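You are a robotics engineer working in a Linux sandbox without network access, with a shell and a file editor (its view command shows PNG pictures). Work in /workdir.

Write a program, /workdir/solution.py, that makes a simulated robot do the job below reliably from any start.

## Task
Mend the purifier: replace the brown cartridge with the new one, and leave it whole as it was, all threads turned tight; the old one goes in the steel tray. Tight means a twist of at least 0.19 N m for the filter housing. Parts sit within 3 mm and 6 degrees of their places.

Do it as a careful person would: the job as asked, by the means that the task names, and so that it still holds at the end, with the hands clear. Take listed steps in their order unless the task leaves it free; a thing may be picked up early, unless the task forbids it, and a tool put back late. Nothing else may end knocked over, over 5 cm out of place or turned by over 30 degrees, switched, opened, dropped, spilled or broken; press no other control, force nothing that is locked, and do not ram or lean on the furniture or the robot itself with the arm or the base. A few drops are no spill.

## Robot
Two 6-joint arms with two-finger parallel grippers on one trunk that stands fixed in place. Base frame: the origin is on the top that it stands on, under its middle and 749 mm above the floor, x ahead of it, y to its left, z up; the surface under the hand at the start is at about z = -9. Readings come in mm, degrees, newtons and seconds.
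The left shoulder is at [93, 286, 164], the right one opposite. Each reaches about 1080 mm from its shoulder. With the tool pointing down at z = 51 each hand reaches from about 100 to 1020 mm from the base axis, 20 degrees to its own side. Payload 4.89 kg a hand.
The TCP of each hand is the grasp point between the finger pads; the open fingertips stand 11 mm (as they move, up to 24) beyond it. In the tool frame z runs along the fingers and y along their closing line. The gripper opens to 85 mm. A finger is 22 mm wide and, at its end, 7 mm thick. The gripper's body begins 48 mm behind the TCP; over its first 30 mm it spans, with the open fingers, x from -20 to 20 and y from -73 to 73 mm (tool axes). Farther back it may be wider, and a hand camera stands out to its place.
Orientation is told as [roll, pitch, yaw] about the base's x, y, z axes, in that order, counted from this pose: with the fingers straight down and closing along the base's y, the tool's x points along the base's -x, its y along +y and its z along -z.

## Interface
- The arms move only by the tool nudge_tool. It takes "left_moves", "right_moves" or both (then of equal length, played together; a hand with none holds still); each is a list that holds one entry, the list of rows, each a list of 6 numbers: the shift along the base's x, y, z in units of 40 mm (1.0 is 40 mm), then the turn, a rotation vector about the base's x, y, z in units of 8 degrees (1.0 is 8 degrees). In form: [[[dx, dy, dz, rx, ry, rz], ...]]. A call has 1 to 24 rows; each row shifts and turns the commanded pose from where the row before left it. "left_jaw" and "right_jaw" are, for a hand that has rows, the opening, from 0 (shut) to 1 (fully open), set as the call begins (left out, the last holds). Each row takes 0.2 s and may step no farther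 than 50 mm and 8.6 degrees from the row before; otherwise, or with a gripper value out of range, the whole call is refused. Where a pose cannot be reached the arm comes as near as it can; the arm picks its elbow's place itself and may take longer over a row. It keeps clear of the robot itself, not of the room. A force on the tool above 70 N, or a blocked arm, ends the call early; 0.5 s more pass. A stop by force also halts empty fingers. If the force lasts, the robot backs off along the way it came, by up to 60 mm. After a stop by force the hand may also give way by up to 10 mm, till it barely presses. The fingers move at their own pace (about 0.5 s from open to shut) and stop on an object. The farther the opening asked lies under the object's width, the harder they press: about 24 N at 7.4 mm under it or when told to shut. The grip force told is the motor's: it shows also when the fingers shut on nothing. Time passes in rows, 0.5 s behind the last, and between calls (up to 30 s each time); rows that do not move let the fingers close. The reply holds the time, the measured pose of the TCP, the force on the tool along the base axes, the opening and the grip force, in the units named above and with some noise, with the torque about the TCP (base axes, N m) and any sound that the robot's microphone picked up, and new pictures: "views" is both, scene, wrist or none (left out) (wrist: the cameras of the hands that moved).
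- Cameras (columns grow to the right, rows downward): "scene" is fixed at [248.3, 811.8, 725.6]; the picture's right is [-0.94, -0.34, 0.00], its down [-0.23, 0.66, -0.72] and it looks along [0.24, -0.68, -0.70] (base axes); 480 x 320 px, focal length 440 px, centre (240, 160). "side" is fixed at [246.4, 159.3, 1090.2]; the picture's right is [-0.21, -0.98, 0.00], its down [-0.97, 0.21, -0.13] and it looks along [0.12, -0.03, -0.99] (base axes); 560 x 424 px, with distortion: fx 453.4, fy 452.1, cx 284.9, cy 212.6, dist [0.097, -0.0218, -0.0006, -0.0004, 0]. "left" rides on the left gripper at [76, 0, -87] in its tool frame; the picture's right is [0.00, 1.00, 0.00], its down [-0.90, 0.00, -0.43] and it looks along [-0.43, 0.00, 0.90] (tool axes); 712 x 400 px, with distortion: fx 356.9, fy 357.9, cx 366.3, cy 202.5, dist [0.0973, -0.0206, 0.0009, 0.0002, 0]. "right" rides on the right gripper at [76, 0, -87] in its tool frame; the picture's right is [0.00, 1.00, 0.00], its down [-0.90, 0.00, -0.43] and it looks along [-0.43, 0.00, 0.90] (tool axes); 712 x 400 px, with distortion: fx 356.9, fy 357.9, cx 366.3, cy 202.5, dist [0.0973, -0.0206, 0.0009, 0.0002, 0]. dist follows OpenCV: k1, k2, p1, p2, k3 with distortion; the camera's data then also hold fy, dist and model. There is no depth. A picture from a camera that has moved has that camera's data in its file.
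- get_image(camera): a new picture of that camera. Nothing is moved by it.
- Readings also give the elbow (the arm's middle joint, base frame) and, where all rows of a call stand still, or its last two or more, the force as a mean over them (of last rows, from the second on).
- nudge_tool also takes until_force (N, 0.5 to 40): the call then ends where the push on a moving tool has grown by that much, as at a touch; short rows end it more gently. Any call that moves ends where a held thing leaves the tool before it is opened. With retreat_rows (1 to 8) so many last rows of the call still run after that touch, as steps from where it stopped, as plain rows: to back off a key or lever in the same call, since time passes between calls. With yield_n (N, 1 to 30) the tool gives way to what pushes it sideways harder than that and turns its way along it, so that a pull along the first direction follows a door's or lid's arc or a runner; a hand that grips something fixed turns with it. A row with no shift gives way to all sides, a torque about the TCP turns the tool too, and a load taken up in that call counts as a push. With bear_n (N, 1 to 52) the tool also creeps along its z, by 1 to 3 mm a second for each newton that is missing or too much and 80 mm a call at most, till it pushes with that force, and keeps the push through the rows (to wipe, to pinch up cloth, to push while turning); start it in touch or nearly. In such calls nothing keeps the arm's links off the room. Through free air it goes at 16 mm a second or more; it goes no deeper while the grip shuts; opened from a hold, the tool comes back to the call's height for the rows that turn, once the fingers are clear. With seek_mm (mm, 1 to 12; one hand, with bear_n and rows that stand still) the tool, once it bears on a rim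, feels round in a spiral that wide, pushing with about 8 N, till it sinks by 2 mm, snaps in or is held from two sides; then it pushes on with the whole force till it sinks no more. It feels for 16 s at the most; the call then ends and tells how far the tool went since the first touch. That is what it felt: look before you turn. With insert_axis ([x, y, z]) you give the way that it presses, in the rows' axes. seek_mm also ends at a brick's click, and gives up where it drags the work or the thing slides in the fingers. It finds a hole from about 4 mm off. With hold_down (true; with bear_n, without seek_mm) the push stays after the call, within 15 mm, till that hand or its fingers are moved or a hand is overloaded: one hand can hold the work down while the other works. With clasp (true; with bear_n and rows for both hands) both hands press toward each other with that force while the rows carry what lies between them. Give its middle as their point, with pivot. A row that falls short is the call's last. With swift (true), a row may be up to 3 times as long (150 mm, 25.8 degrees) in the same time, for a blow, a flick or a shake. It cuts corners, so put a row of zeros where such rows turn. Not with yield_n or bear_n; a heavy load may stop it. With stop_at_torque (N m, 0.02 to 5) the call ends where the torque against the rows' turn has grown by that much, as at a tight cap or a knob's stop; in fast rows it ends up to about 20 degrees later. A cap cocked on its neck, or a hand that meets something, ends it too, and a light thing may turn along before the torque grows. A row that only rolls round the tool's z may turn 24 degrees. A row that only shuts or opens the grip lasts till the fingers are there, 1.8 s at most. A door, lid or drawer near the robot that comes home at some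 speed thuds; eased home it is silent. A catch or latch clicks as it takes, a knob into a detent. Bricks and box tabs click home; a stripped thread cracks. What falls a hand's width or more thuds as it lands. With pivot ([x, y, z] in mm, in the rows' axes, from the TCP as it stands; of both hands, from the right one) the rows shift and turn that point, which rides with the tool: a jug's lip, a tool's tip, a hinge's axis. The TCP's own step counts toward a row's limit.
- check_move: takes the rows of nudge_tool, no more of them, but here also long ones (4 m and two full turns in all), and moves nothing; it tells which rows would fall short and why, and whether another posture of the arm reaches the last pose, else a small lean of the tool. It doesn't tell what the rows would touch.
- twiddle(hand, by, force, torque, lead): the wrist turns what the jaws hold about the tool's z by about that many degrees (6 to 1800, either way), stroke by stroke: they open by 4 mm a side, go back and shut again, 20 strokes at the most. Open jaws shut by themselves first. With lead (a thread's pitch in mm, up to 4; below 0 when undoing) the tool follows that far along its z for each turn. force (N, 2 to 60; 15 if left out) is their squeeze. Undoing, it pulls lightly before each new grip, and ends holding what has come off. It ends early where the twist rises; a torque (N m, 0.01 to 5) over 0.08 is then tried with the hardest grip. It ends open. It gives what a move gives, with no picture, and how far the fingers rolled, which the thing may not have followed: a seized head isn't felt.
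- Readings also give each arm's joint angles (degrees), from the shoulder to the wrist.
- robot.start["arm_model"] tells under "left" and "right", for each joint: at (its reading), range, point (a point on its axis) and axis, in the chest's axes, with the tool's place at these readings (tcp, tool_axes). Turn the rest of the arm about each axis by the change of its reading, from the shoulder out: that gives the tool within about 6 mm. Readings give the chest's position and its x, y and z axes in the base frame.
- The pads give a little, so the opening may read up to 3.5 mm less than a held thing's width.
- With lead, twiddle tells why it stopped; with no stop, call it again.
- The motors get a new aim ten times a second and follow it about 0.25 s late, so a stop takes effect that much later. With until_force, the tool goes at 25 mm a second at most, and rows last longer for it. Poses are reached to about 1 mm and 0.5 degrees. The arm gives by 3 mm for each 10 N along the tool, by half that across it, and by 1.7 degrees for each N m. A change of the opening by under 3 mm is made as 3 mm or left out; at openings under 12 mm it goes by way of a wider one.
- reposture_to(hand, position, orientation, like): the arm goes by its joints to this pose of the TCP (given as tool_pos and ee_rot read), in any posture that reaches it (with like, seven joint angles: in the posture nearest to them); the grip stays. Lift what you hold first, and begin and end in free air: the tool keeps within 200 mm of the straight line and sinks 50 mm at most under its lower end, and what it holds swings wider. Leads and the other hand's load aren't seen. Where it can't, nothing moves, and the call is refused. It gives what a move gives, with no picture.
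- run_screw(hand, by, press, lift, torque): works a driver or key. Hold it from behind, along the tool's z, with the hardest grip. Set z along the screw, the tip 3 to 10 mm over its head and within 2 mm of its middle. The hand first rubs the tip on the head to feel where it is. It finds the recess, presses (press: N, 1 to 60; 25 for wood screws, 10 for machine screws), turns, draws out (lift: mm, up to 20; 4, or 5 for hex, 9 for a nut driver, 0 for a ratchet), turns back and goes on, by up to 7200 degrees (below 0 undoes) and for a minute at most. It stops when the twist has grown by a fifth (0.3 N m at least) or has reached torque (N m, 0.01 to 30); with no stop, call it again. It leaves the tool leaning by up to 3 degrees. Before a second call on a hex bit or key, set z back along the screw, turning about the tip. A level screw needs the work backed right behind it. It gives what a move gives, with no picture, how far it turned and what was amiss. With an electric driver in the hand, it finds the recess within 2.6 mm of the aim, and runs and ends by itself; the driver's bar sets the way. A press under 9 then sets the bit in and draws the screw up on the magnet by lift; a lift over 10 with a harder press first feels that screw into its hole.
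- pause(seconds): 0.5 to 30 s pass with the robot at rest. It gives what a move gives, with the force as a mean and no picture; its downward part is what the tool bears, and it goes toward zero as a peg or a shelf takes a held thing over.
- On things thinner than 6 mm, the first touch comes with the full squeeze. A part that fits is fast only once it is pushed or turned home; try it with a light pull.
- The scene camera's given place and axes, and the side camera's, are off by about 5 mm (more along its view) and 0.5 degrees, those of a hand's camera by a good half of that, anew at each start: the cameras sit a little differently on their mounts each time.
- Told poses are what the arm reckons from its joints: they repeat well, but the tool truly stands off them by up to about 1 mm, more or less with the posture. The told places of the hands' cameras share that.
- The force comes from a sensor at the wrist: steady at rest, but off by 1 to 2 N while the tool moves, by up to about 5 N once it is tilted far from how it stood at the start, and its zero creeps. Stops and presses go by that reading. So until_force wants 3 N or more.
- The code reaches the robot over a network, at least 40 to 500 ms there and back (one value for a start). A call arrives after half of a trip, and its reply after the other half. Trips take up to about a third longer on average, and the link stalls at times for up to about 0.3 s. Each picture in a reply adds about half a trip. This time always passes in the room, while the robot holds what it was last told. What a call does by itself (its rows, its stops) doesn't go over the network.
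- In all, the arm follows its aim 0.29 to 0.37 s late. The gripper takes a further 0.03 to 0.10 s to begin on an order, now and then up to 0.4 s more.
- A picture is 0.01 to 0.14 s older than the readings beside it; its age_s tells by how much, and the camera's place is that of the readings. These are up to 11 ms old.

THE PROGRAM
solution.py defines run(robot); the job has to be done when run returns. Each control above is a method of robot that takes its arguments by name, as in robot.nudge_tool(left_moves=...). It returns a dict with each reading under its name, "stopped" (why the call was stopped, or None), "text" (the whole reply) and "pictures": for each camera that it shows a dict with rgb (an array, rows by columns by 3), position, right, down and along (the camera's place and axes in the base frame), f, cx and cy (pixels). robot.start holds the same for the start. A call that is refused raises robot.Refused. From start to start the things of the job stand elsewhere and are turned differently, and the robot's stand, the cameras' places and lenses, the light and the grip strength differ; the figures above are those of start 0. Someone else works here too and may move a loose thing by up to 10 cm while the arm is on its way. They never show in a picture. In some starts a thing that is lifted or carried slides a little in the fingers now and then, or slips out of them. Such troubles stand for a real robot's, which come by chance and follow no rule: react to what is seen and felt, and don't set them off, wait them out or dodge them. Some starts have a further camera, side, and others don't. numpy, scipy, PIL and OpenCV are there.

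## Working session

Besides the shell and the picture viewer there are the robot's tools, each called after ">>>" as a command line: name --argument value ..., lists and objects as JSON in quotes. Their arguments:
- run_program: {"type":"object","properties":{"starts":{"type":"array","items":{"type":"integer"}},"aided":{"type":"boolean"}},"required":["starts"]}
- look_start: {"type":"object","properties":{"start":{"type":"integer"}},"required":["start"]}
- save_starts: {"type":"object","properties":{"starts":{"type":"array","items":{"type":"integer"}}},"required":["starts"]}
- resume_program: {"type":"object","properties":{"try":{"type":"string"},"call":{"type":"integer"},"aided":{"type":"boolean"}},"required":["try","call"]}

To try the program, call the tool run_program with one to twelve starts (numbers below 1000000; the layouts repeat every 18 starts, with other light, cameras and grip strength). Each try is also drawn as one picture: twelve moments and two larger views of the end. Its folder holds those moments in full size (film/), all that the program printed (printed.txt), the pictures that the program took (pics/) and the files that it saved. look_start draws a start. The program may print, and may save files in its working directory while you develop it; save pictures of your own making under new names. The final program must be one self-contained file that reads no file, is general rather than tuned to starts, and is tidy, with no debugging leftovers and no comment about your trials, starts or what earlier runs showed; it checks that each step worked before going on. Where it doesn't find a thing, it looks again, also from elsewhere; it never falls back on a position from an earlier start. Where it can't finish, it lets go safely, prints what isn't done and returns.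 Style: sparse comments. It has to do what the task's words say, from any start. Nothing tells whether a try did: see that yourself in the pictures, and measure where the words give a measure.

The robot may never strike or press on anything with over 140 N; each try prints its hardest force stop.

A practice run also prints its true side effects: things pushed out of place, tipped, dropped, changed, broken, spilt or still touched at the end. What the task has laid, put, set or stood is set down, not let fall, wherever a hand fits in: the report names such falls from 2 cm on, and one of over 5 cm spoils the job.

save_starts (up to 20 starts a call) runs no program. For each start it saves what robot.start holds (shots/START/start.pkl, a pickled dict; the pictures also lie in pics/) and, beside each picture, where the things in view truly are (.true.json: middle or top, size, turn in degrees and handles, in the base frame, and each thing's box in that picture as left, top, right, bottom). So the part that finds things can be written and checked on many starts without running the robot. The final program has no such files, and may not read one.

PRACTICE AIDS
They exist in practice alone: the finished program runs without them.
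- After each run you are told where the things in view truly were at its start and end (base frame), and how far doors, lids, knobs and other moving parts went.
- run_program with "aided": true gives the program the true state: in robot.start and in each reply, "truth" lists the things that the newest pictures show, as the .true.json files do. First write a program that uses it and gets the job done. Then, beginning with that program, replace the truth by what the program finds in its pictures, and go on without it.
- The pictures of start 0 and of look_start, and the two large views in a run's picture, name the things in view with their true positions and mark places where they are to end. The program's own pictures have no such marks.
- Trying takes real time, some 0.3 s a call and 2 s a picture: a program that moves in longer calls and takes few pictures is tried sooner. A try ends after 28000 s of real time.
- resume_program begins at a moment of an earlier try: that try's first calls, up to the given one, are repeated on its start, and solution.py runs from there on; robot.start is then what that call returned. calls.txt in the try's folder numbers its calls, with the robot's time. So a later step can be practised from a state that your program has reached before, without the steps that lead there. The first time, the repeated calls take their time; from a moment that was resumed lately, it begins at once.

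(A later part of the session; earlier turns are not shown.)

View /tmp/m.png

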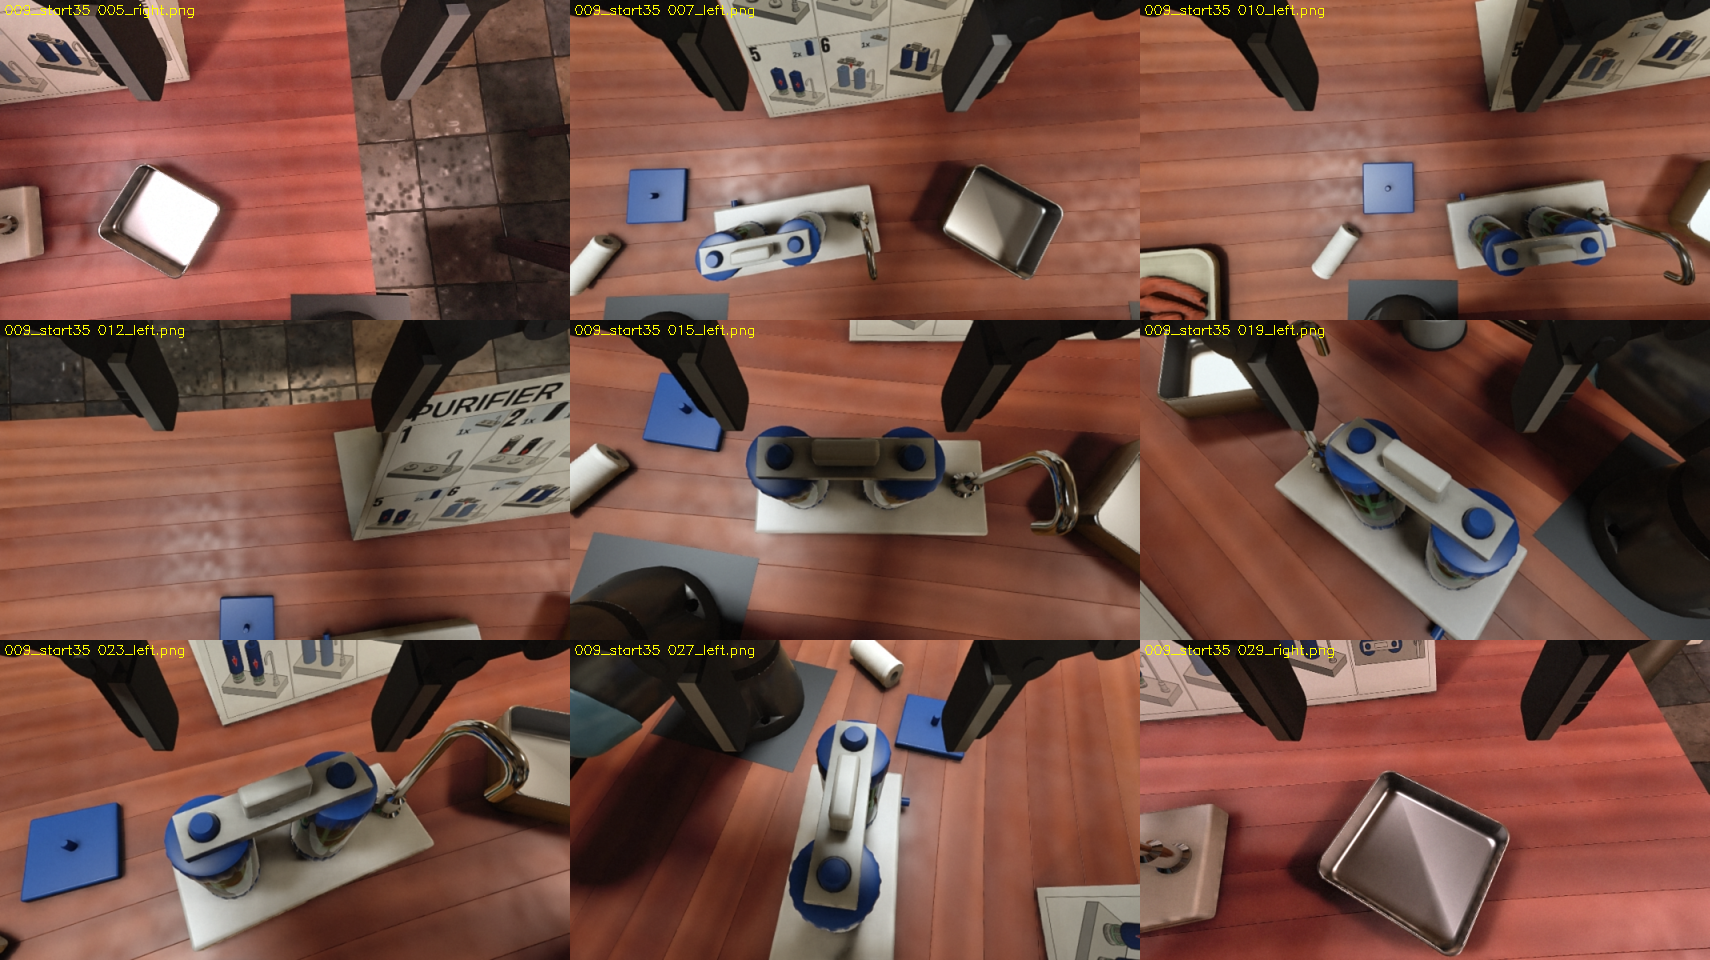

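>>> run_program --starts '[19,20,21,22,23,24,25,26,27,28,29,30]' --aided true

```text
start 19: the program ran to its end; ended at 46 s after 26 calls; force stops 0; side effects: none; picture: runs/010_start19/film.png
truly, at the start (base frame, mm): purifier base middle [236.0, 114.0, 84.0], turned -90.0 degrees; new cartridge middle [298.0, 413.0, 10.0], turned 128.0 degrees; carbon block middle [236.0, 94.0, 77.0], turned -90.0 degrees; guard cage middle [235.0, 189.0, 81.0], turned -90.0 degrees; guard cage middle [236.0, 94.0, 81.0], turned -90.0 degrees; locking bar middle [236.0, 142.0, 155.0], turned -90.0 degrees; filter housing middle [235.0, 189.0, 90.0], turned -90.0 degrees; filter housing middle [236.0, 94.0, 90.0], turned -90.0 degrees; brown cartridge middle [235.0, 189.0, 77.0], turned -90.0 degrees; scrap top [312.0, -238.0, -4.0], turned -78.0 degrees; purifier leaflet middle [493.0, 6.0, 124.0], turned -80.0 degrees; steel tray middle [312.0, -238.0, 12.0], turned -78.0 degrees
truly, at the end (base frame, mm): purifier base middle [236.0, 114.0, 84.0], turned -90.0 degrees; new cartridge middle [298.0, 413.0, 10.0], turned 128.0 degrees; carbon block middle [236.0, 94.0, 77.0], turned -90.0 degrees; guard cage middle [235.0, 189.0, 81.0], turned -90.0 degrees; guard cage middle [236.0, 94.0, 81.0], turned -90.0 degrees; locking bar middle [236.0, 142.0, 155.0], turned -90.0 degrees; filter housing middle [235.0, 189.0, 90.0], turned -90.0 degrees; filter housing middle [236.0, 94.0, 90.0], turned -90.0 degrees; brown cartridge middle [235.0, 189.0, 77.0], turned -90.0 degrees; scrap top [312.0, -238.0, -4.0], turned -78.0 degrees; steel tray middle [312.0, -238.0, 12.0], turned -78.0 degrees; peg stand middle [205.0, 321.0, 5.0], turned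 -76.0 degrees; purifier leaflet middle [493.0, 6.0, 124.0], turned -80.0 degrees

start 20: the program ran to its end; ended at 49 s after 27 calls; force stops 0; side effects: none; picture: runs/010_start20/film.png
truly, at the start (base frame, mm): purifier base middle [271.0, 115.0, 83.0], turned -55.0 degrees; new cartridge middle [371.0, 389.0, 44.0], turned 109.0 degrees; carbon block middle [282.0, 98.0, 75.0], turned -55.0 degrees; guard cage middle [227.0, 176.0, 79.0], turned -55.0 degrees; guard cage middle [282.0, 98.0, 79.0], turned -55.0 degrees; locking bar middle [255.0, 137.0, 154.0], turned -55.0 degrees; filter housing middle [227.0, 176.0, 89.0], turned -55.0 degrees; filter housing middle [282.0, 98.0, 89.0], turned -55.0 degrees; brown cartridge middle [227.0, 176.0, 75.0], turned -55.0 degrees; scrap top [347.0, -154.0, -6.0], turned -66.0 degrees; purifier leaflet middle [571.0, 52.0, 123.0], turned -95.0 degrees; peg stand middle [336.0, 398.0, 3.0], turned -76.0 degrees; steel tray middle [347.0, -154.0, 10.0], turned -66.0 degrees
truly, at the end (base frame, mm): purifier base middle [271.0, 115.0, 83.0], turned -55.0 degrees; new cartridge middle [371.0, 389.0, 44.0], turned 109.0 degrees; carbon block middle [282.0, 98.0, 75.0], turned -55.0 degrees; guard cage middle [227.0, 176.0, 79.0], turned -55.0 degrees; guard cage middle [282.0, 98.0, 79.0], turned -55.0 degrees; locking bar middle [255.0, 137.0, 154.0], turned -55.0 degrees; filter housing middle [227.0, 176.0, 89.0], turned -55.0 degrees; filter housing middle [282.0, 98.0, 89.0], turned -55.0 degrees; brown cartridge middle [227.0, 176.0, 75.0], turned -55.0 degrees; scrap top [347.0, -154.0, -6.0], turned -66.0 degrees; peg stand middle [336.0, 398.0, 3.0], turned -76.0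 degrees; steel tray middle [347.0, -154.0, 10.0], turned -66.0 degrees; purifier leaflet middle [571.0, 52.0, 123.0], turned -95.0 degrees

start 21: the program ran to its end; ended at 54 s after 27 calls; force stops 0; side effects: none; picture: runs/010_start21/film.png
truly, at the start (base frame, mm): purifier base middle [279.0, 186.0, 84.0], turned -99.0 degrees; new cartridge middle [358.0, 367.0, 10.0], turned 42.0 degrees; guard cage middle [290.0, 260.0, 80.0], turned -99.0 degrees; guard cage middle [276.0, 166.0, 80.0], turned -99.0 degrees; locking bar middle [283.0, 213.0, 155.0], turned -99.0 degrees; filter housing middle [290.0, 260.0, 89.0], turned -99.0 degrees; filter housing middle [276.0, 166.0, 89.0], turned -99.0 degrees; scrap top [398.0, -145.0, -5.0], turned -119.0 degrees; steel tray middle [398.0, -145.0, 11.0], turned -119.0 degrees; peg stand middle [286.0, 474.0, 4.0], turned -108.0 degrees
truly, at the end (base frame, mm): purifier base middle [279.0, 186.0, 84.0], turned -99.0 degrees; new cartridge middle [358.0, 367.0, 10.0], turned 42.0 degrees; guard cage middle [290.0, 260.0, 80.0], turned -99.0 degrees; guard cage middle [276.0, 166.0, 80.0], turned -99.0 degrees; locking bar middle [283.0, 213.0, 155.0], turned -99.0 degrees; filter housing middle [290.0, 260.0, 89.0], turned -99.0 degrees; filter housing middle [276.0, 166.0, 89.0], turned -99.0 degrees; brown cartridge middle [290.0, 260.0, 76.0], turned -99.0 degrees; scrap top [398.0, -145.0, -5.0], turned -119.0 degrees; steel tray middle [398.0, -145.0, 11.0], turned -119.0 degrees; peg stand middle [286.0, 474.0, 4.0], turned -108.0 degrees; purifier leaflet middle [569.0, 184.0, 124.0], turned -79.0 degrees

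start 22: the program ran to its end; ended at 46 s after 23 calls; force stops 0; side effects: none; picture: runs/010_start22/film.png
truly, at the start (base frame, mm): purifier base middle [318.0, 13.0, 91.0], turned -115.0 degrees; new cartridge middle [268.0, 454.0, 17.0], turned -18.0 degrees; carbon block middle [309.0, -5.0, 83.0], turned -115.0 degrees; guard cage middle [349.0, 81.0, 87.0], turned -115.0 degrees; guard cage middle [309.0, -5.0, 87.0], turned -115.0 degrees; locking bar middle [329.0, 38.0, 162.0], turned -115.0 degrees; filter housing middle [349.0, 81.0, 96.0], turned -115.0 degrees; filter housing middle [309.0, -5.0, 96.0], turned -115.0 degrees; brown cartridge middle [349.0, 81.0, 83.0], turned -115.0 degrees; scrap top [251.0, -293.0, 2.0], turned -119.0 degrees; purifier leaflet middle [553.0, -55.0, 131.0], turned -86.0 degrees; peg stand middle [356.0, 292.0, 11.0], turned -114.0 degrees; steel tray middle [251.0, -293.0, 18.0], turned -119.0 degrees
truly, at the end (base frame, mm): purifier base middle [318.0, 13.0, 91.0], turned -115.0 degrees; new cartridge middle [268.0, 454.0, 17.0], turned -18.0 degrees; carbon block middle [309.0, -5.0, 83.0], turned -115.0 degrees; guard cage middle [349.0, 81.0, 87.0], turned -115.0 degrees; guard cage middle [309.0, -5.0, 87.0], turned -115.0 degrees; locking bar middle [329.0, 38.0, 162.0], turned -115.0 degrees; filter housing middle [349.0, 81.0, 96.0], turned -115.0 degrees; filter housing middle [309.0, -5.0, 96.0], turned -115.0 degrees; brown cartridge middle [349.0, 81.0, 83.0], turned -115.0 degrees; scrap top [251.0, -293.0, 2.0], turned -119.0 degrees; steel tray middle [251.0, -293.0, 18.0], turned -119.0 degrees; purifier leaflet middle [553.0, -55.0, 131.0], turned -86.0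 degrees; peg stand middle [356.0, 292.0, 11.0], turned -114.0 degrees

start 23: the program ran to its end; ended at 54 s after 27 calls; force stops 0; side effects: none; picture: runs/010_start23/film.png
truly, at the start (base frame, mm): purifier base middle [254.0, 82.0, 90.0], turned -89.0 degrees; new cartridge middle [358.0, 315.0, 51.0], turned 160.0 degrees; carbon block middle [254.0, 62.0, 82.0], turned -89.0 degrees; guard cage middle [252.0, 157.0, 86.0], turned -89.0 degrees; guard cage middle [254.0, 62.0, 86.0], turned -89.0 degrees; locking bar middle [253.0, 109.0, 161.0], turned -89.0 degrees; filter housing middle [252.0, 157.0, 95.0], turned -89.0 degrees; filter housing middle [254.0, 62.0, 95.0], turned -89.0 degrees; brown cartridge middle [252.0, 157.0, 82.0], turned -89.0 degrees; scrap top [217.0, -210.0, 1.0], turned -74.0 degrees; purifier leaflet middle [543.0, 48.0, 130.0], turned -114.0 degrees; peg stand middle [388.0, 351.0, 10.0], turned -86.0 degrees
truly, at the end (base frame, mm): purifier base middle [254.0, 82.0, 90.0], turned -89.0 degrees; new cartridge middle [358.0, 315.0, 51.0], turned 160.0 degrees; carbon block middle [254.0, 62.0, 82.0], turned -89.0 degrees; guard cage middle [252.0, 157.0, 86.0], turned -89.0 degrees; guard cage middle [254.0, 62.0, 86.0], turned -89.0 degrees; locking bar middle [253.0, 109.0, 161.0], turned -89.0 degrees; filter housing middle [252.0, 157.0, 95.0], turned -89.0 degrees; filter housing middle [254.0, 62.0, 95.0], turned -89.0 degrees; brown cartridge middle [252.0, 157.0, 82.0], turned -89.0 degrees; scrap top [217.0, -210.0, 1.0], turned -74.0 degrees; peg stand middle [388.0, 351.0, 10.0], turned -86.0 degrees; steel tray middle [217.0, -210.0, 17.0], turned -74.0 degrees; purifier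 leaflet middle [543.0, 48.0, 130.0], turned -114.0 degrees

start 24: the program ran to its end; ended at 53 s after 26 calls; force stops 0; side effects: none; picture: runs/010_start24/film.png
truly, at the start (base frame, mm): purifier base middle [271.0, 19.0, 87.0], turned -102.0 degrees; new cartridge middle [198.0, 248.0, 13.0], turned 131.0 degrees; carbon block middle [267.0, 0.0, 79.0], turned -102.0 degrees; guard cage middle [288.0, 92.0, 83.0], turned -102.0 degrees; guard cage middle [267.0, 0.0, 83.0], turned -102.0 degrees; locking bar middle [277.0, 46.0, 158.0], turned -102.0 degrees; filter housing middle [288.0, 92.0, 93.0], turned -102.0 degrees; filter housing middle [267.0, 0.0, 93.0], turned -102.0 degrees; brown cartridge middle [288.0, 92.0, 79.0], turned -102.0 degrees; scrap top [174.0, -256.0, -2.0], turned -118.0 degrees; purifier leaflet middle [480.0, -138.0, 127.0], turned -87.0 degrees
truly, at the end (base frame, mm): purifier base middle [271.0, 19.0, 87.0], turned -102.0 degrees; new cartridge middle [198.0, 248.0, 13.0], turned 131.0 degrees; carbon block middle [267.0, 0.0, 79.0], turned -102.0 degrees; guard cage middle [288.0, 92.0, 83.0], turned -102.0 degrees; guard cage middle [267.0, 0.0, 83.0], turned -102.0 degrees; locking bar middle [277.0, 46.0, 158.0], turned -102.0 degrees; filter housing middle [288.0, 92.0, 93.0], turned -102.0 degrees; filter housing middle [267.0, 0.0, 93.0], turned -102.0 degrees; brown cartridge middle [288.0, 92.0, 79.0], turned -102.0 degrees; scrap top [174.0, -256.0, -2.0], turned -118.0 degrees; steel tray middle [174.0, -256.0, 14.0], turned -118.0 degrees; peg stand middle [309.0, 315.0, 7.0], turned -112.0 degrees; purifier leaflet middle [480.0, -138.0, 127.0], turned -87.0 degrees

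start 25: the program ran to its end; ended at 45 s after 23 calls; force stops 0; side effects: none; picture: runs/010_start25/film.png
truly, at the start (base frame, mm): purifier base middle [251.0, 51.0, 84.0], turned -69.0 degrees; new cartridge middle [201.0, 482.0, 9.0], turned 24.0 degrees; carbon block middle [258.0, 33.0, 76.0], turned -69.0 degrees; guard cage middle [224.0, 121.0, 80.0], turned -69.0 degrees; guard cage middle [258.0, 33.0, 80.0], turned -69.0 degrees; locking bar middle [241.0, 77.0, 155.0], turned -69.0 degrees; filter housing middle [224.0, 121.0, 89.0], turned -69.0 degrees; filter housing middle [258.0, 33.0, 89.0], turned -69.0 degrees; brown cartridge middle [224.0, 121.0, 76.0], turned -69.0 degrees; scrap top [256.0, -213.0, -5.0], turned -42.0 degrees; purifier leaflet middle [492.0, 202.0, 123.0], turned -76.0 degrees; peg stand middle [210.0, 364.0, 4.0], turned -63.0 degrees; steel tray middle [256.0, -213.0, 11.0], turned -42.0 degrees
truly, at the end (base frame, mm): purifier base middle [251.0, 51.0, 84.0], turned -69.0 degrees; new cartridge middle [201.0, 482.0, 9.0], turned 24.0 degrees; carbon block middle [258.0, 33.0, 76.0], turned -69.0 degrees; guard cage middle [224.0, 121.0, 80.0], turned -69.0 degrees; guard cage middle [258.0, 33.0, 80.0], turned -69.0 degrees; locking bar middle [241.0, 77.0, 155.0], turned -69.0 degrees; filter housing middle [224.0, 121.0, 89.0], turned -69.0 degrees; filter housing middle [258.0, 33.0, 89.0], turned -69.0 degrees; brown cartridge middle [224.0, 121.0, 76.0], turned -69.0 degrees; scrap top [256.0, -213.0, -5.0], turned -42.0 degrees; steel tray middle [256.0, -213.0, 11.0], turned -42.0 degrees; purifier leaflet middle [492.0, 202.0, 123.0], turned -76.0 degrees; peg stand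 middle [210.0, 364.0, 4.0], turned -63.0 degrees

start 26: the program ran to its end; ended at 55 s after 27 calls; force stops 0; side effects: none; picture: runs/010_start26/film.png
truly, at the start (base frame, mm): purifier base middle [347.0, 151.0, 89.0], turned -139.0 degrees; new cartridge middle [534.0, 291.0, 14.0], turned -108.0 degrees; carbon block middle [332.0, 138.0, 81.0], turned -139.0 degrees; guard cage middle [404.0, 200.0, 85.0], turned -139.0 degrees; guard cage middle [332.0, 138.0, 85.0], turned -139.0 degrees; locking bar middle [368.0, 169.0, 160.0], turned -139.0 degrees; filter housing middle [404.0, 200.0, 94.0], turned -139.0 degrees; filter housing middle [332.0, 138.0, 94.0], turned -139.0 degrees; brown cartridge middle [404.0, 200.0, 81.0], turned -139.0 degrees; scrap top [250.0, -223.0, 0.0], turned -69.0 degrees; purifier leaflet middle [558.0, -8.0, 128.0], turned -106.0 degrees; peg stand middle [449.0, 346.0, 9.0], turned -109.0 degrees
truly, at the end (base frame, mm): purifier base middle [347.0, 151.0, 89.0], turned -139.0 degrees; new cartridge middle [534.0, 291.0, 14.0], turned -108.0 degrees; carbon block middle [332.0, 138.0, 81.0], turned -139.0 degrees; guard cage middle [404.0, 200.0, 85.0], turned -139.0 degrees; guard cage middle [332.0, 138.0, 85.0], turned -139.0 degrees; locking bar middle [368.0, 169.0, 160.0], turned -139.0 degrees; filter housing middle [404.0, 200.0, 94.0], turned -139.0 degrees; filter housing middle [332.0, 138.0, 94.0], turned -139.0 degrees; brown cartridge middle [404.0, 200.0, 81.0], turned -139.0 degrees; scrap top [250.0, -223.0, 0.0], turned -69.0 degrees; peg stand middle [449.0, 346.0, 9.0], turned -109.0 degrees; steel tray middle [250.0, -223.0, 16.0], turned -69.0 degrees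; purifier leaflet middle [558.0, -8.0, 128.0], turned -106.0 degrees

start 27: the program ran to its end; ended at 50 s after 27 calls; force stops 0; side effects: none; picture: runs/010_start27/film.png
truly, at the start (base frame, mm): purifier base middle [214.0, 94.0, 90.0], turned -127.0 degrees; new cartridge middle [259.0, 297.0, 16.0], turned -58.0 degrees; carbon block middle [202.0, 78.0, 82.0], turned -127.0 degrees; guard cage middle [259.0, 155.0, 86.0], turned -127.0 degrees; guard cage middle [202.0, 78.0, 86.0], turned -127.0 degrees; locking bar middle [230.0, 117.0, 161.0], turned -127.0 degrees; filter housing middle [259.0, 155.0, 96.0], turned -127.0 degrees; filter housing middle [202.0, 78.0, 96.0], turned -127.0 degrees; brown cartridge middle [259.0, 155.0, 82.0], turned -127.0 degrees; scrap top [301.0, -197.0, 1.0], turned -76.0 degrees; purifier leaflet middle [540.0, 176.0, 130.0], turned -83.0 degrees; peg stand middle [334.0, 397.0, 10.0], turned -86.0 degrees; steel tray middle [301.0, -197.0, 17.0], turned -76.0 degrees
truly, at the end (base frame, mm): purifier base middle [214.0, 94.0, 90.0], turned -127.0 degrees; new cartridge middle [259.0, 297.0, 16.0], turned -58.0 degrees; carbon block middle [202.0, 78.0, 82.0], turned -127.0 degrees; guard cage middle [259.0, 155.0, 86.0], turned -127.0 degrees; guard cage middle [202.0, 78.0, 86.0], turned -127.0 degrees; locking bar middle [230.0, 117.0, 161.0], turned -127.0 degrees; filter housing middle [259.0, 155.0, 96.0], turned -127.0 degrees; filter housing middle [202.0, 78.0, 96.0], turned -127.0 degrees; brown cartridge middle [259.0, 155.0, 82.0], turned -127.0 degrees; scrap top [301.0, -197.0, 1.0], turned -76.0 degrees; steel tray middle [301.0, -197.0, 17.0], turned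 -76.0 degrees; peg stand middle [334.0, 397.0, 10.0], turned -86.0 degrees; purifier leaflet middle [540.0, 176.0, 130.0], turned -83.0 degrees

start 28: the program ran to its end; ended at 47 s after 26 calls; force stops 0; side effects: none; picture: runs/010_start28/film.png
truly, at the start (base frame, mm): purifier base middle [318.0, 95.0, 84.0], turned -74.0 degrees; new cartridge middle [354.0, 390.0, 45.0], turned -123.0 degrees; carbon block middle [324.0, 76.0, 76.0], turned -74.0 degrees; guard cage middle [297.0, 167.0, 80.0], turned -74.0 degrees; guard cage middle [324.0, 76.0, 80.0], turned -74.0 degrees; locking bar middle [311.0, 122.0, 155.0], turned -74.0 degrees; filter housing middle [297.0, 167.0, 90.0], turned -74.0 degrees; filter housing middle [324.0, 76.0, 90.0], turned -74.0 degrees; brown cartridge middle [297.0, 167.0, 76.0], turned -74.0 degrees; scrap top [387.0, -152.0, -5.0], turned -81.0 degrees; steel tray middle [387.0, -152.0, 11.0], turned -81.0 degrees; purifier leaflet middle [591.0, 186.0, 124.0], turned -88.0 degrees; peg stand middle [312.0, 423.0, 4.0], turned -82.0 degrees
truly, at the end (base frame, mm): purifier base middle [318.0, 95.0, 84.0], turned -74.0 degrees; new cartridge middle [354.0, 390.0, 45.0], turned -123.0 degrees; carbon block middle [324.0, 76.0, 76.0], turned -74.0 degrees; guard cage middle [297.0, 167.0, 80.0], turned -74.0 degrees; guard cage middle [324.0, 76.0, 80.0], turned -74.0 degrees; locking bar middle [311.0, 122.0, 155.0], turned -74.0 degrees; filter housing middle [297.0, 167.0, 90.0], turned -74.0 degrees; filter housing middle [324.0, 76.0, 90.0], turned -74.0 degrees; brown cartridge middle [297.0, 167.0, 76.0], turned -74.0 degrees; scrap top [387.0, -152.0, -5.0], turned -81.0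 degrees; peg stand middle [312.0, 423.0, 4.0], turned -82.0 degrees; steel tray middle [387.0, -152.0, 11.0], turned -81.0 degrees; purifier leaflet middle [591.0, 186.0, 124.0], turned -88.0 degrees

start 29: the program ran to its end; ended at 46 s after 24 calls; force stops 0; side effects: none; picture: runs/010_start29/film.png
truly, at the start (base frame, mm): purifier base middle [216.0, 108.0, 87.0], turned -127.0 degrees; new cartridge middle [381.0, 482.0, 13.0], turned -33.0 degrees; carbon block middle [204.0, 92.0, 79.0], turned -127.0 degrees; guard cage middle [261.0, 168.0, 83.0], turned -127.0 degrees; guard cage middle [204.0, 92.0, 83.0], turned -127.0 degrees; locking bar middle [232.0, 130.0, 158.0], turned -127.0 degrees; filter housing middle [261.0, 168.0, 92.0], turned -127.0 degrees; filter housing middle [204.0, 92.0, 92.0], turned -127.0 degrees; brown cartridge middle [261.0, 168.0, 79.0], turned -127.0 degrees; scrap top [278.0, -211.0, -2.0], turned -99.0 degrees; purifier leaflet middle [513.0, 44.0, 126.0], turned -85.0 degrees; steel tray middle [278.0, -211.0, 14.0], turned -99.0 degrees; peg stand middle [288.0, 405.0, 7.0], turned -121.0 degrees
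truly, at the end (base frame, mm): purifier base middle [216.0, 108.0, 87.0], turned -127.0 degrees; new cartridge middle [381.0, 482.0, 13.0], turned -33.0 degrees; carbon block middle [204.0, 92.0, 79.0], turned -127.0 degrees; guard cage middle [261.0, 168.0, 83.0], turned -127.0 degrees; guard cage middle [204.0, 92.0, 83.0], turned -127.0 degrees; locking bar middle [232.0, 130.0, 158.0], turned -127.0 degrees; filter housing middle [261.0, 168.0, 92.0], turned -127.0 degrees; filter housing middle [204.0, 92.0, 92.0], turned -127.0 degrees; brown cartridge middle [261.0, 168.0, 79.0], turned -127.0 degrees; scrap top [278.0, -211.0, -2.0], turned -99.0 degrees; steel tray middle [278.0, -211.0, 14.0], turned -99.0 degrees; peg stand middle [288.0, 405.0, 7.0], turned -121.0 degrees; purifier leaflet middle [513.0, 44.0, 126.0], turned -85.0 degrees

start 30: the program ran to its end; ended at 48 s after 26 calls; force stops 0; side effects: none; picture: runs/010_start30/film.png
truly, at the start (base frame, mm): purifier base middle [277.0, 112.0, 86.0], turned -81.0 degrees; new cartridge middle [381.0, 368.0, 46.0], turned -162.0 degrees; carbon block middle [281.0, 92.0, 78.0], turned -81.0 degrees; guard cage middle [265.0, 186.0, 82.0], turned -81.0 degrees; guard cage middle [281.0, 92.0, 82.0], turned -81.0 degrees; locking bar middle [273.0, 139.0, 156.0], turned -81.0 degrees; filter housing middle [265.0, 186.0, 91.0], turned -81.0 degrees; filter housing middle [281.0, 92.0, 91.0], turned -81.0 degrees; brown cartridge middle [265.0, 186.0, 78.0], turned -81.0 degrees; scrap top [362.0, -151.0, -3.0], turned -73.0 degrees; purifier leaflet middle [587.0, 67.0, 125.0], turned -84.0 degrees; steel tray middle [362.0, -151.0, 13.0], turned -73.0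 degrees; peg stand middle [360.0, 328.0, 6.0], turned -99.0 degrees
truly, at the end (base frame, mm): purifier base middle [277.0, 112.0, 86.0], turned -81.0 degrees; new cartridge middle [381.0, 368.0, 46.0], turned -162.0 degrees; carbon block middle [281.0, 92.0, 78.0], turned -81.0 degrees; guard cage middle [265.0, 186.0, 82.0], turned -81.0 degrees; guard cage middle [281.0, 92.0, 82.0], turned -81.0 degrees; locking bar middle [273.0, 139.0, 156.0], turned -81.0 degrees; filter housing middle [265.0, 186.0, 91.0], turned -81.0 degrees; filter housing middle [281.0, 92.0, 91.0], turned -81.0 degrees; brown cartridge middle [265.0, 186.0, 78.0], turned -81.0 degrees; scrap top [362.0, -151.0, -3.0], turned -73.0 degrees; peg stand middle [360.0, 328.0, 6.0], turned -99.0 degrees; steel tray middle [362.0, -151.0, 13.0], turned -73.0 degrees; purifier leaflet middle [587.0, 67.0, 125.0], turned -84.0 degrees
```

>>> run_program --starts '[31,32,33,34]' --aided true

```text
start 31: the program ran to its end; ended at 52 s after 26 calls; force stops 0; side effects: none; picture: runs/011_start31/film.png
truly, at the start (base frame, mm): purifier base middle [218.0, -23.0, 86.0], turned -137.0 degrees; new cartridge middle [383.0, 255.0, 46.0], turned -110.0 degrees; carbon block middle [203.0, -36.0, 78.0], turned -137.0 degrees; guard cage middle [273.0, 28.0, 82.0], turned -137.0 degrees; guard cage middle [203.0, -36.0, 82.0], turned -137.0 degrees; locking bar middle [238.0, -4.0, 156.0], turned -137.0 degrees; filter housing middle [273.0, 28.0, 91.0], turned -137.0 degrees; filter housing middle [203.0, -36.0, 91.0], turned -137.0 degrees; brown cartridge middle [273.0, 28.0, 78.0], turned -137.0 degrees; scrap top [245.0, -358.0, -3.0], turned -138.0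 degrees; purifier leaflet middle [526.0, -123.0, 125.0], turned -104.0 degrees; peg stand middle [391.0, 284.0, 6.0], turned -91.0 degrees
truly, at the end (base frame, mm): purifier base middle [218.0, -23.0, 86.0], turned -137.0 degrees; new cartridge middle [383.0, 255.0, 46.0], turned -110.0 degrees; carbon block middle [203.0, -36.0, 78.0], turned -137.0 degrees; guard cage middle [273.0, 28.0, 82.0], turned -137.0 degrees; guard cage middle [203.0, -36.0, 82.0], turned -137.0 degrees; locking bar middle [238.0, -4.0, 156.0], turned -137.0 degrees; filter housing middle [273.0, 28.0, 91.0], turned -137.0 degrees; filter housing middle [203.0, -36.0, 91.0], turned -137.0 degrees; brown cartridge middle [273.0, 28.0, 78.0], turned -137.0 degrees; scrap top [245.0, -358.0, -3.0], turned -138.0 degrees; peg stand middle [391.0, 284.0, 6.0], turned -91.0 degrees; steel tray middle [245.0, -358.0, 13.0], turned -138.0 degrees; purifier leaflet middle [526.0, -123.0, 125.0], turned -104.0 degrees

start 32: the program ran to its end; ended at 46 s after 26 calls; force stops 0; side effects: none; picture: runs/011_start32/film.png
truly, at the start (base frame, mm): purifier base middle [311.0, 63.0, 88.0], turned -134.0 degrees; new cartridge middle [468.0, 353.0, 13.0], turned -126.0 degrees; guard cage middle [362.0, 117.0, 84.0], turned -134.0 degrees; guard cage middle [297.0, 49.0, 84.0], turned -134.0 degrees; locking bar middle [330.0, 83.0, 158.0], turned -134.0 degrees; filter housing middle [362.0, 117.0, 93.0], turned -134.0 degrees; filter housing middle [297.0, 49.0, 93.0], turned -134.0 degrees; scrap top [263.0, -206.0, -1.0], turned -103.0 degrees; purifier leaflet middle [552.0, 27.0, 127.0], turned -104.0 degrees; peg stand middle [348.0, 393.0, 8.0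], turned -127.0 degrees
truly, at the end (base frame, mm): purifier base middle [311.0, 63.0, 88.0], turned -134.0 degrees; new cartridge middle [468.0, 353.0, 13.0], turned -126.0 degrees; carbon block middle [297.0, 49.0, 80.0], turned -134.0 degrees; guard cage middle [362.0, 117.0, 84.0], turned -134.0 degrees; guard cage middle [297.0, 49.0, 84.0], turned -134.0 degrees; locking bar middle [330.0, 83.0, 158.0], turned -134.0 degrees; filter housing middle [362.0, 117.0, 93.0], turned -134.0 degrees; filter housing middle [297.0, 49.0, 93.0], turned -134.0 degrees; brown cartridge middle [362.0, 117.0, 80.0], turned -134.0 degrees; scrap top [263.0, -206.0, -1.0], turned -103.0 degrees; steel tray middle [263.0, -206.0, 15.0], turned -103.0 degrees; peg stand middle [348.0, 393.0, 8.0], turned -127.0 degrees; purifier leaflet middle [552.0, 27.0, 127.0], turned -104.0 degrees

start 33: the program ran to its end; ended at 42 s after 25 calls; force stops 0; side effects: none; picture: runs/011_start33/film.png
truly, at the start (base frame, mm): purifier base middle [297.0, 32.0, 86.0], turned -151.0 degrees; new cartridge middle [403.0, 270.0, 47.0], turned -4.0 degrees; carbon block middle [279.0, 23.0, 78.0], turned -151.0 degrees; guard cage middle [362.0, 69.0, 82.0], turned -151.0 degrees; guard cage middle [279.0, 23.0, 82.0], turned -151.0 degrees; locking bar middle [321.0, 46.0, 157.0], turned -151.0 degrees; filter housing middle [362.0, 69.0, 91.0], turned -151.0 degrees; filter housing middle [279.0, 23.0, 91.0], turned -151.0 degrees; brown cartridge middle [362.0, 69.0, 78.0], turned -151.0 degrees; scrap top [184.0, -267.0, -3.0], turned -69.0 degrees; purifier leaflet middle [549.0, -43.0, 126.0], turned -104.0 degrees; peg stand middle [440.0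, 259.0, 6.0], turned -78.0 degrees
truly, at the end (base frame, mm): purifier base middle [297.0, 32.0, 86.0], turned -151.0 degrees; new cartridge middle [403.0, 270.0, 47.0], turned -4.0 degrees; carbon block middle [279.0, 23.0, 78.0], turned -151.0 degrees; guard cage middle [362.0, 69.0, 82.0], turned -151.0 degrees; guard cage middle [279.0, 23.0, 82.0], turned -151.0 degrees; locking bar middle [321.0, 46.0, 157.0], turned -151.0 degrees; filter housing middle [362.0, 69.0, 91.0], turned -151.0 degrees; filter housing middle [279.0, 23.0, 91.0], turned -151.0 degrees; brown cartridge middle [362.0, 69.0, 78.0], turned -151.0 degrees; scrap top [184.0, -267.0, -3.0], turned -69.0 degrees; peg stand middle [440.0, 259.0, 6.0], turned -78.0 degrees; steel tray middle [184.0, -267.0, 13.0], turned -69.0 degrees; purifier leaflet middle [549.0, -43.0, 126.0], turned -104.0 degrees

start 34: the program ran to its end; ended at 46 s after 26 calls; force stops 0; side effects: none; picture: runs/011_start34/film.png
truly, at the start (base frame, mm): purifier base middle [276.0, 199.0, 91.0], turned -52.0 degrees; new cartridge middle [356.0, 434.0, 52.0], turned 161.0 degrees; carbon block middle [289.0, 183.0, 83.0], turned -52.0 degrees; guard cage middle [230.0, 257.0, 87.0], turned -52.0 degrees; guard cage middle [289.0, 183.0, 87.0], turned -52.0 degrees; locking bar middle [259.0, 220.0, 162.0], turned -52.0 degrees; filter housing middle [230.0, 257.0, 96.0], turned -52.0 degrees; filter housing middle [289.0, 183.0, 96.0], turned -52.0 degrees; brown cartridge middle [230.0, 257.0, 83.0], turned -52.0 degrees; scrap top [269.0, -185.0, 2.0], turned -89.0 degrees; purifier leaflet middle [536.0, 83.0, 131.0], turned -84.0 degrees; peg stand middle [312.0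, 420.0, 11.0], turned -104.0 degrees
truly, at the end (base frame, mm): purifier base middle [276.0, 199.0, 91.0], turned -52.0 degrees; new cartridge middle [356.0, 434.0, 52.0], turned 161.0 degrees; carbon block middle [289.0, 183.0, 83.0], turned -52.0 degrees; guard cage middle [230.0, 257.0, 87.0], turned -52.0 degrees; guard cage middle [289.0, 183.0, 87.0], turned -52.0 degrees; locking bar middle [259.0, 220.0, 162.0], turned -52.0 degrees; filter housing middle [230.0, 257.0, 96.0], turned -52.0 degrees; filter housing middle [289.0, 183.0, 96.0], turned -52.0 degrees; brown cartridge middle [230.0, 257.0, 83.0], turned -52.0 degrees; scrap top [269.0, -185.0, 2.0], turned -89.0 degrees; peg stand middle [312.0, 420.0, 11.0], turned -104.0 degrees; steel tray middle [269.0, -185.0, 18.0], turned -89.0 degrees; purifier leaflet middle [536.0, 83.0, 131.0], turned -84.0 degrees
```

```bash
cd /workdir; grep -h "hand" runs/01[01]*/log.txt; python3 - <<'E'
import pickle,glob,cv2,numpy as np
fs=sorted(glob.glob('runs/0*/data.pkl'),key=lambda f:int(f.split('start')[1].split('/')[0]))
for k,name in ((2,'a'),(0,'b')):
    ims=[]
    for f in fs:
        im=cv2.resize(pickle.load(open(f,'rb'))['views'][k]['pic']['rgb'][::-1,::-1,::-1],None,fx=0.6,fy=0.6,interpolation=cv2.INTER_AREA)
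        cv2.putText(im,f.split('/')[1],(4,14),0,0.45,(0,255,255),1); ims.append(im)
    ims+=[ims[0]*0]*2
    cv2.imwrite(f'/tmp/{name}.png',np.vstack([np.hstack(ims[j:j+4]) for j in range(0,20,4)]))
E
```

```text
the left hand has no free way to [268. 454. 198.]
the left hand has no free way to [268. 454. 198.]
the left hand has no free way to [201. 482. 191.]
the left hand has no free way to [201. 482. 191.]
```

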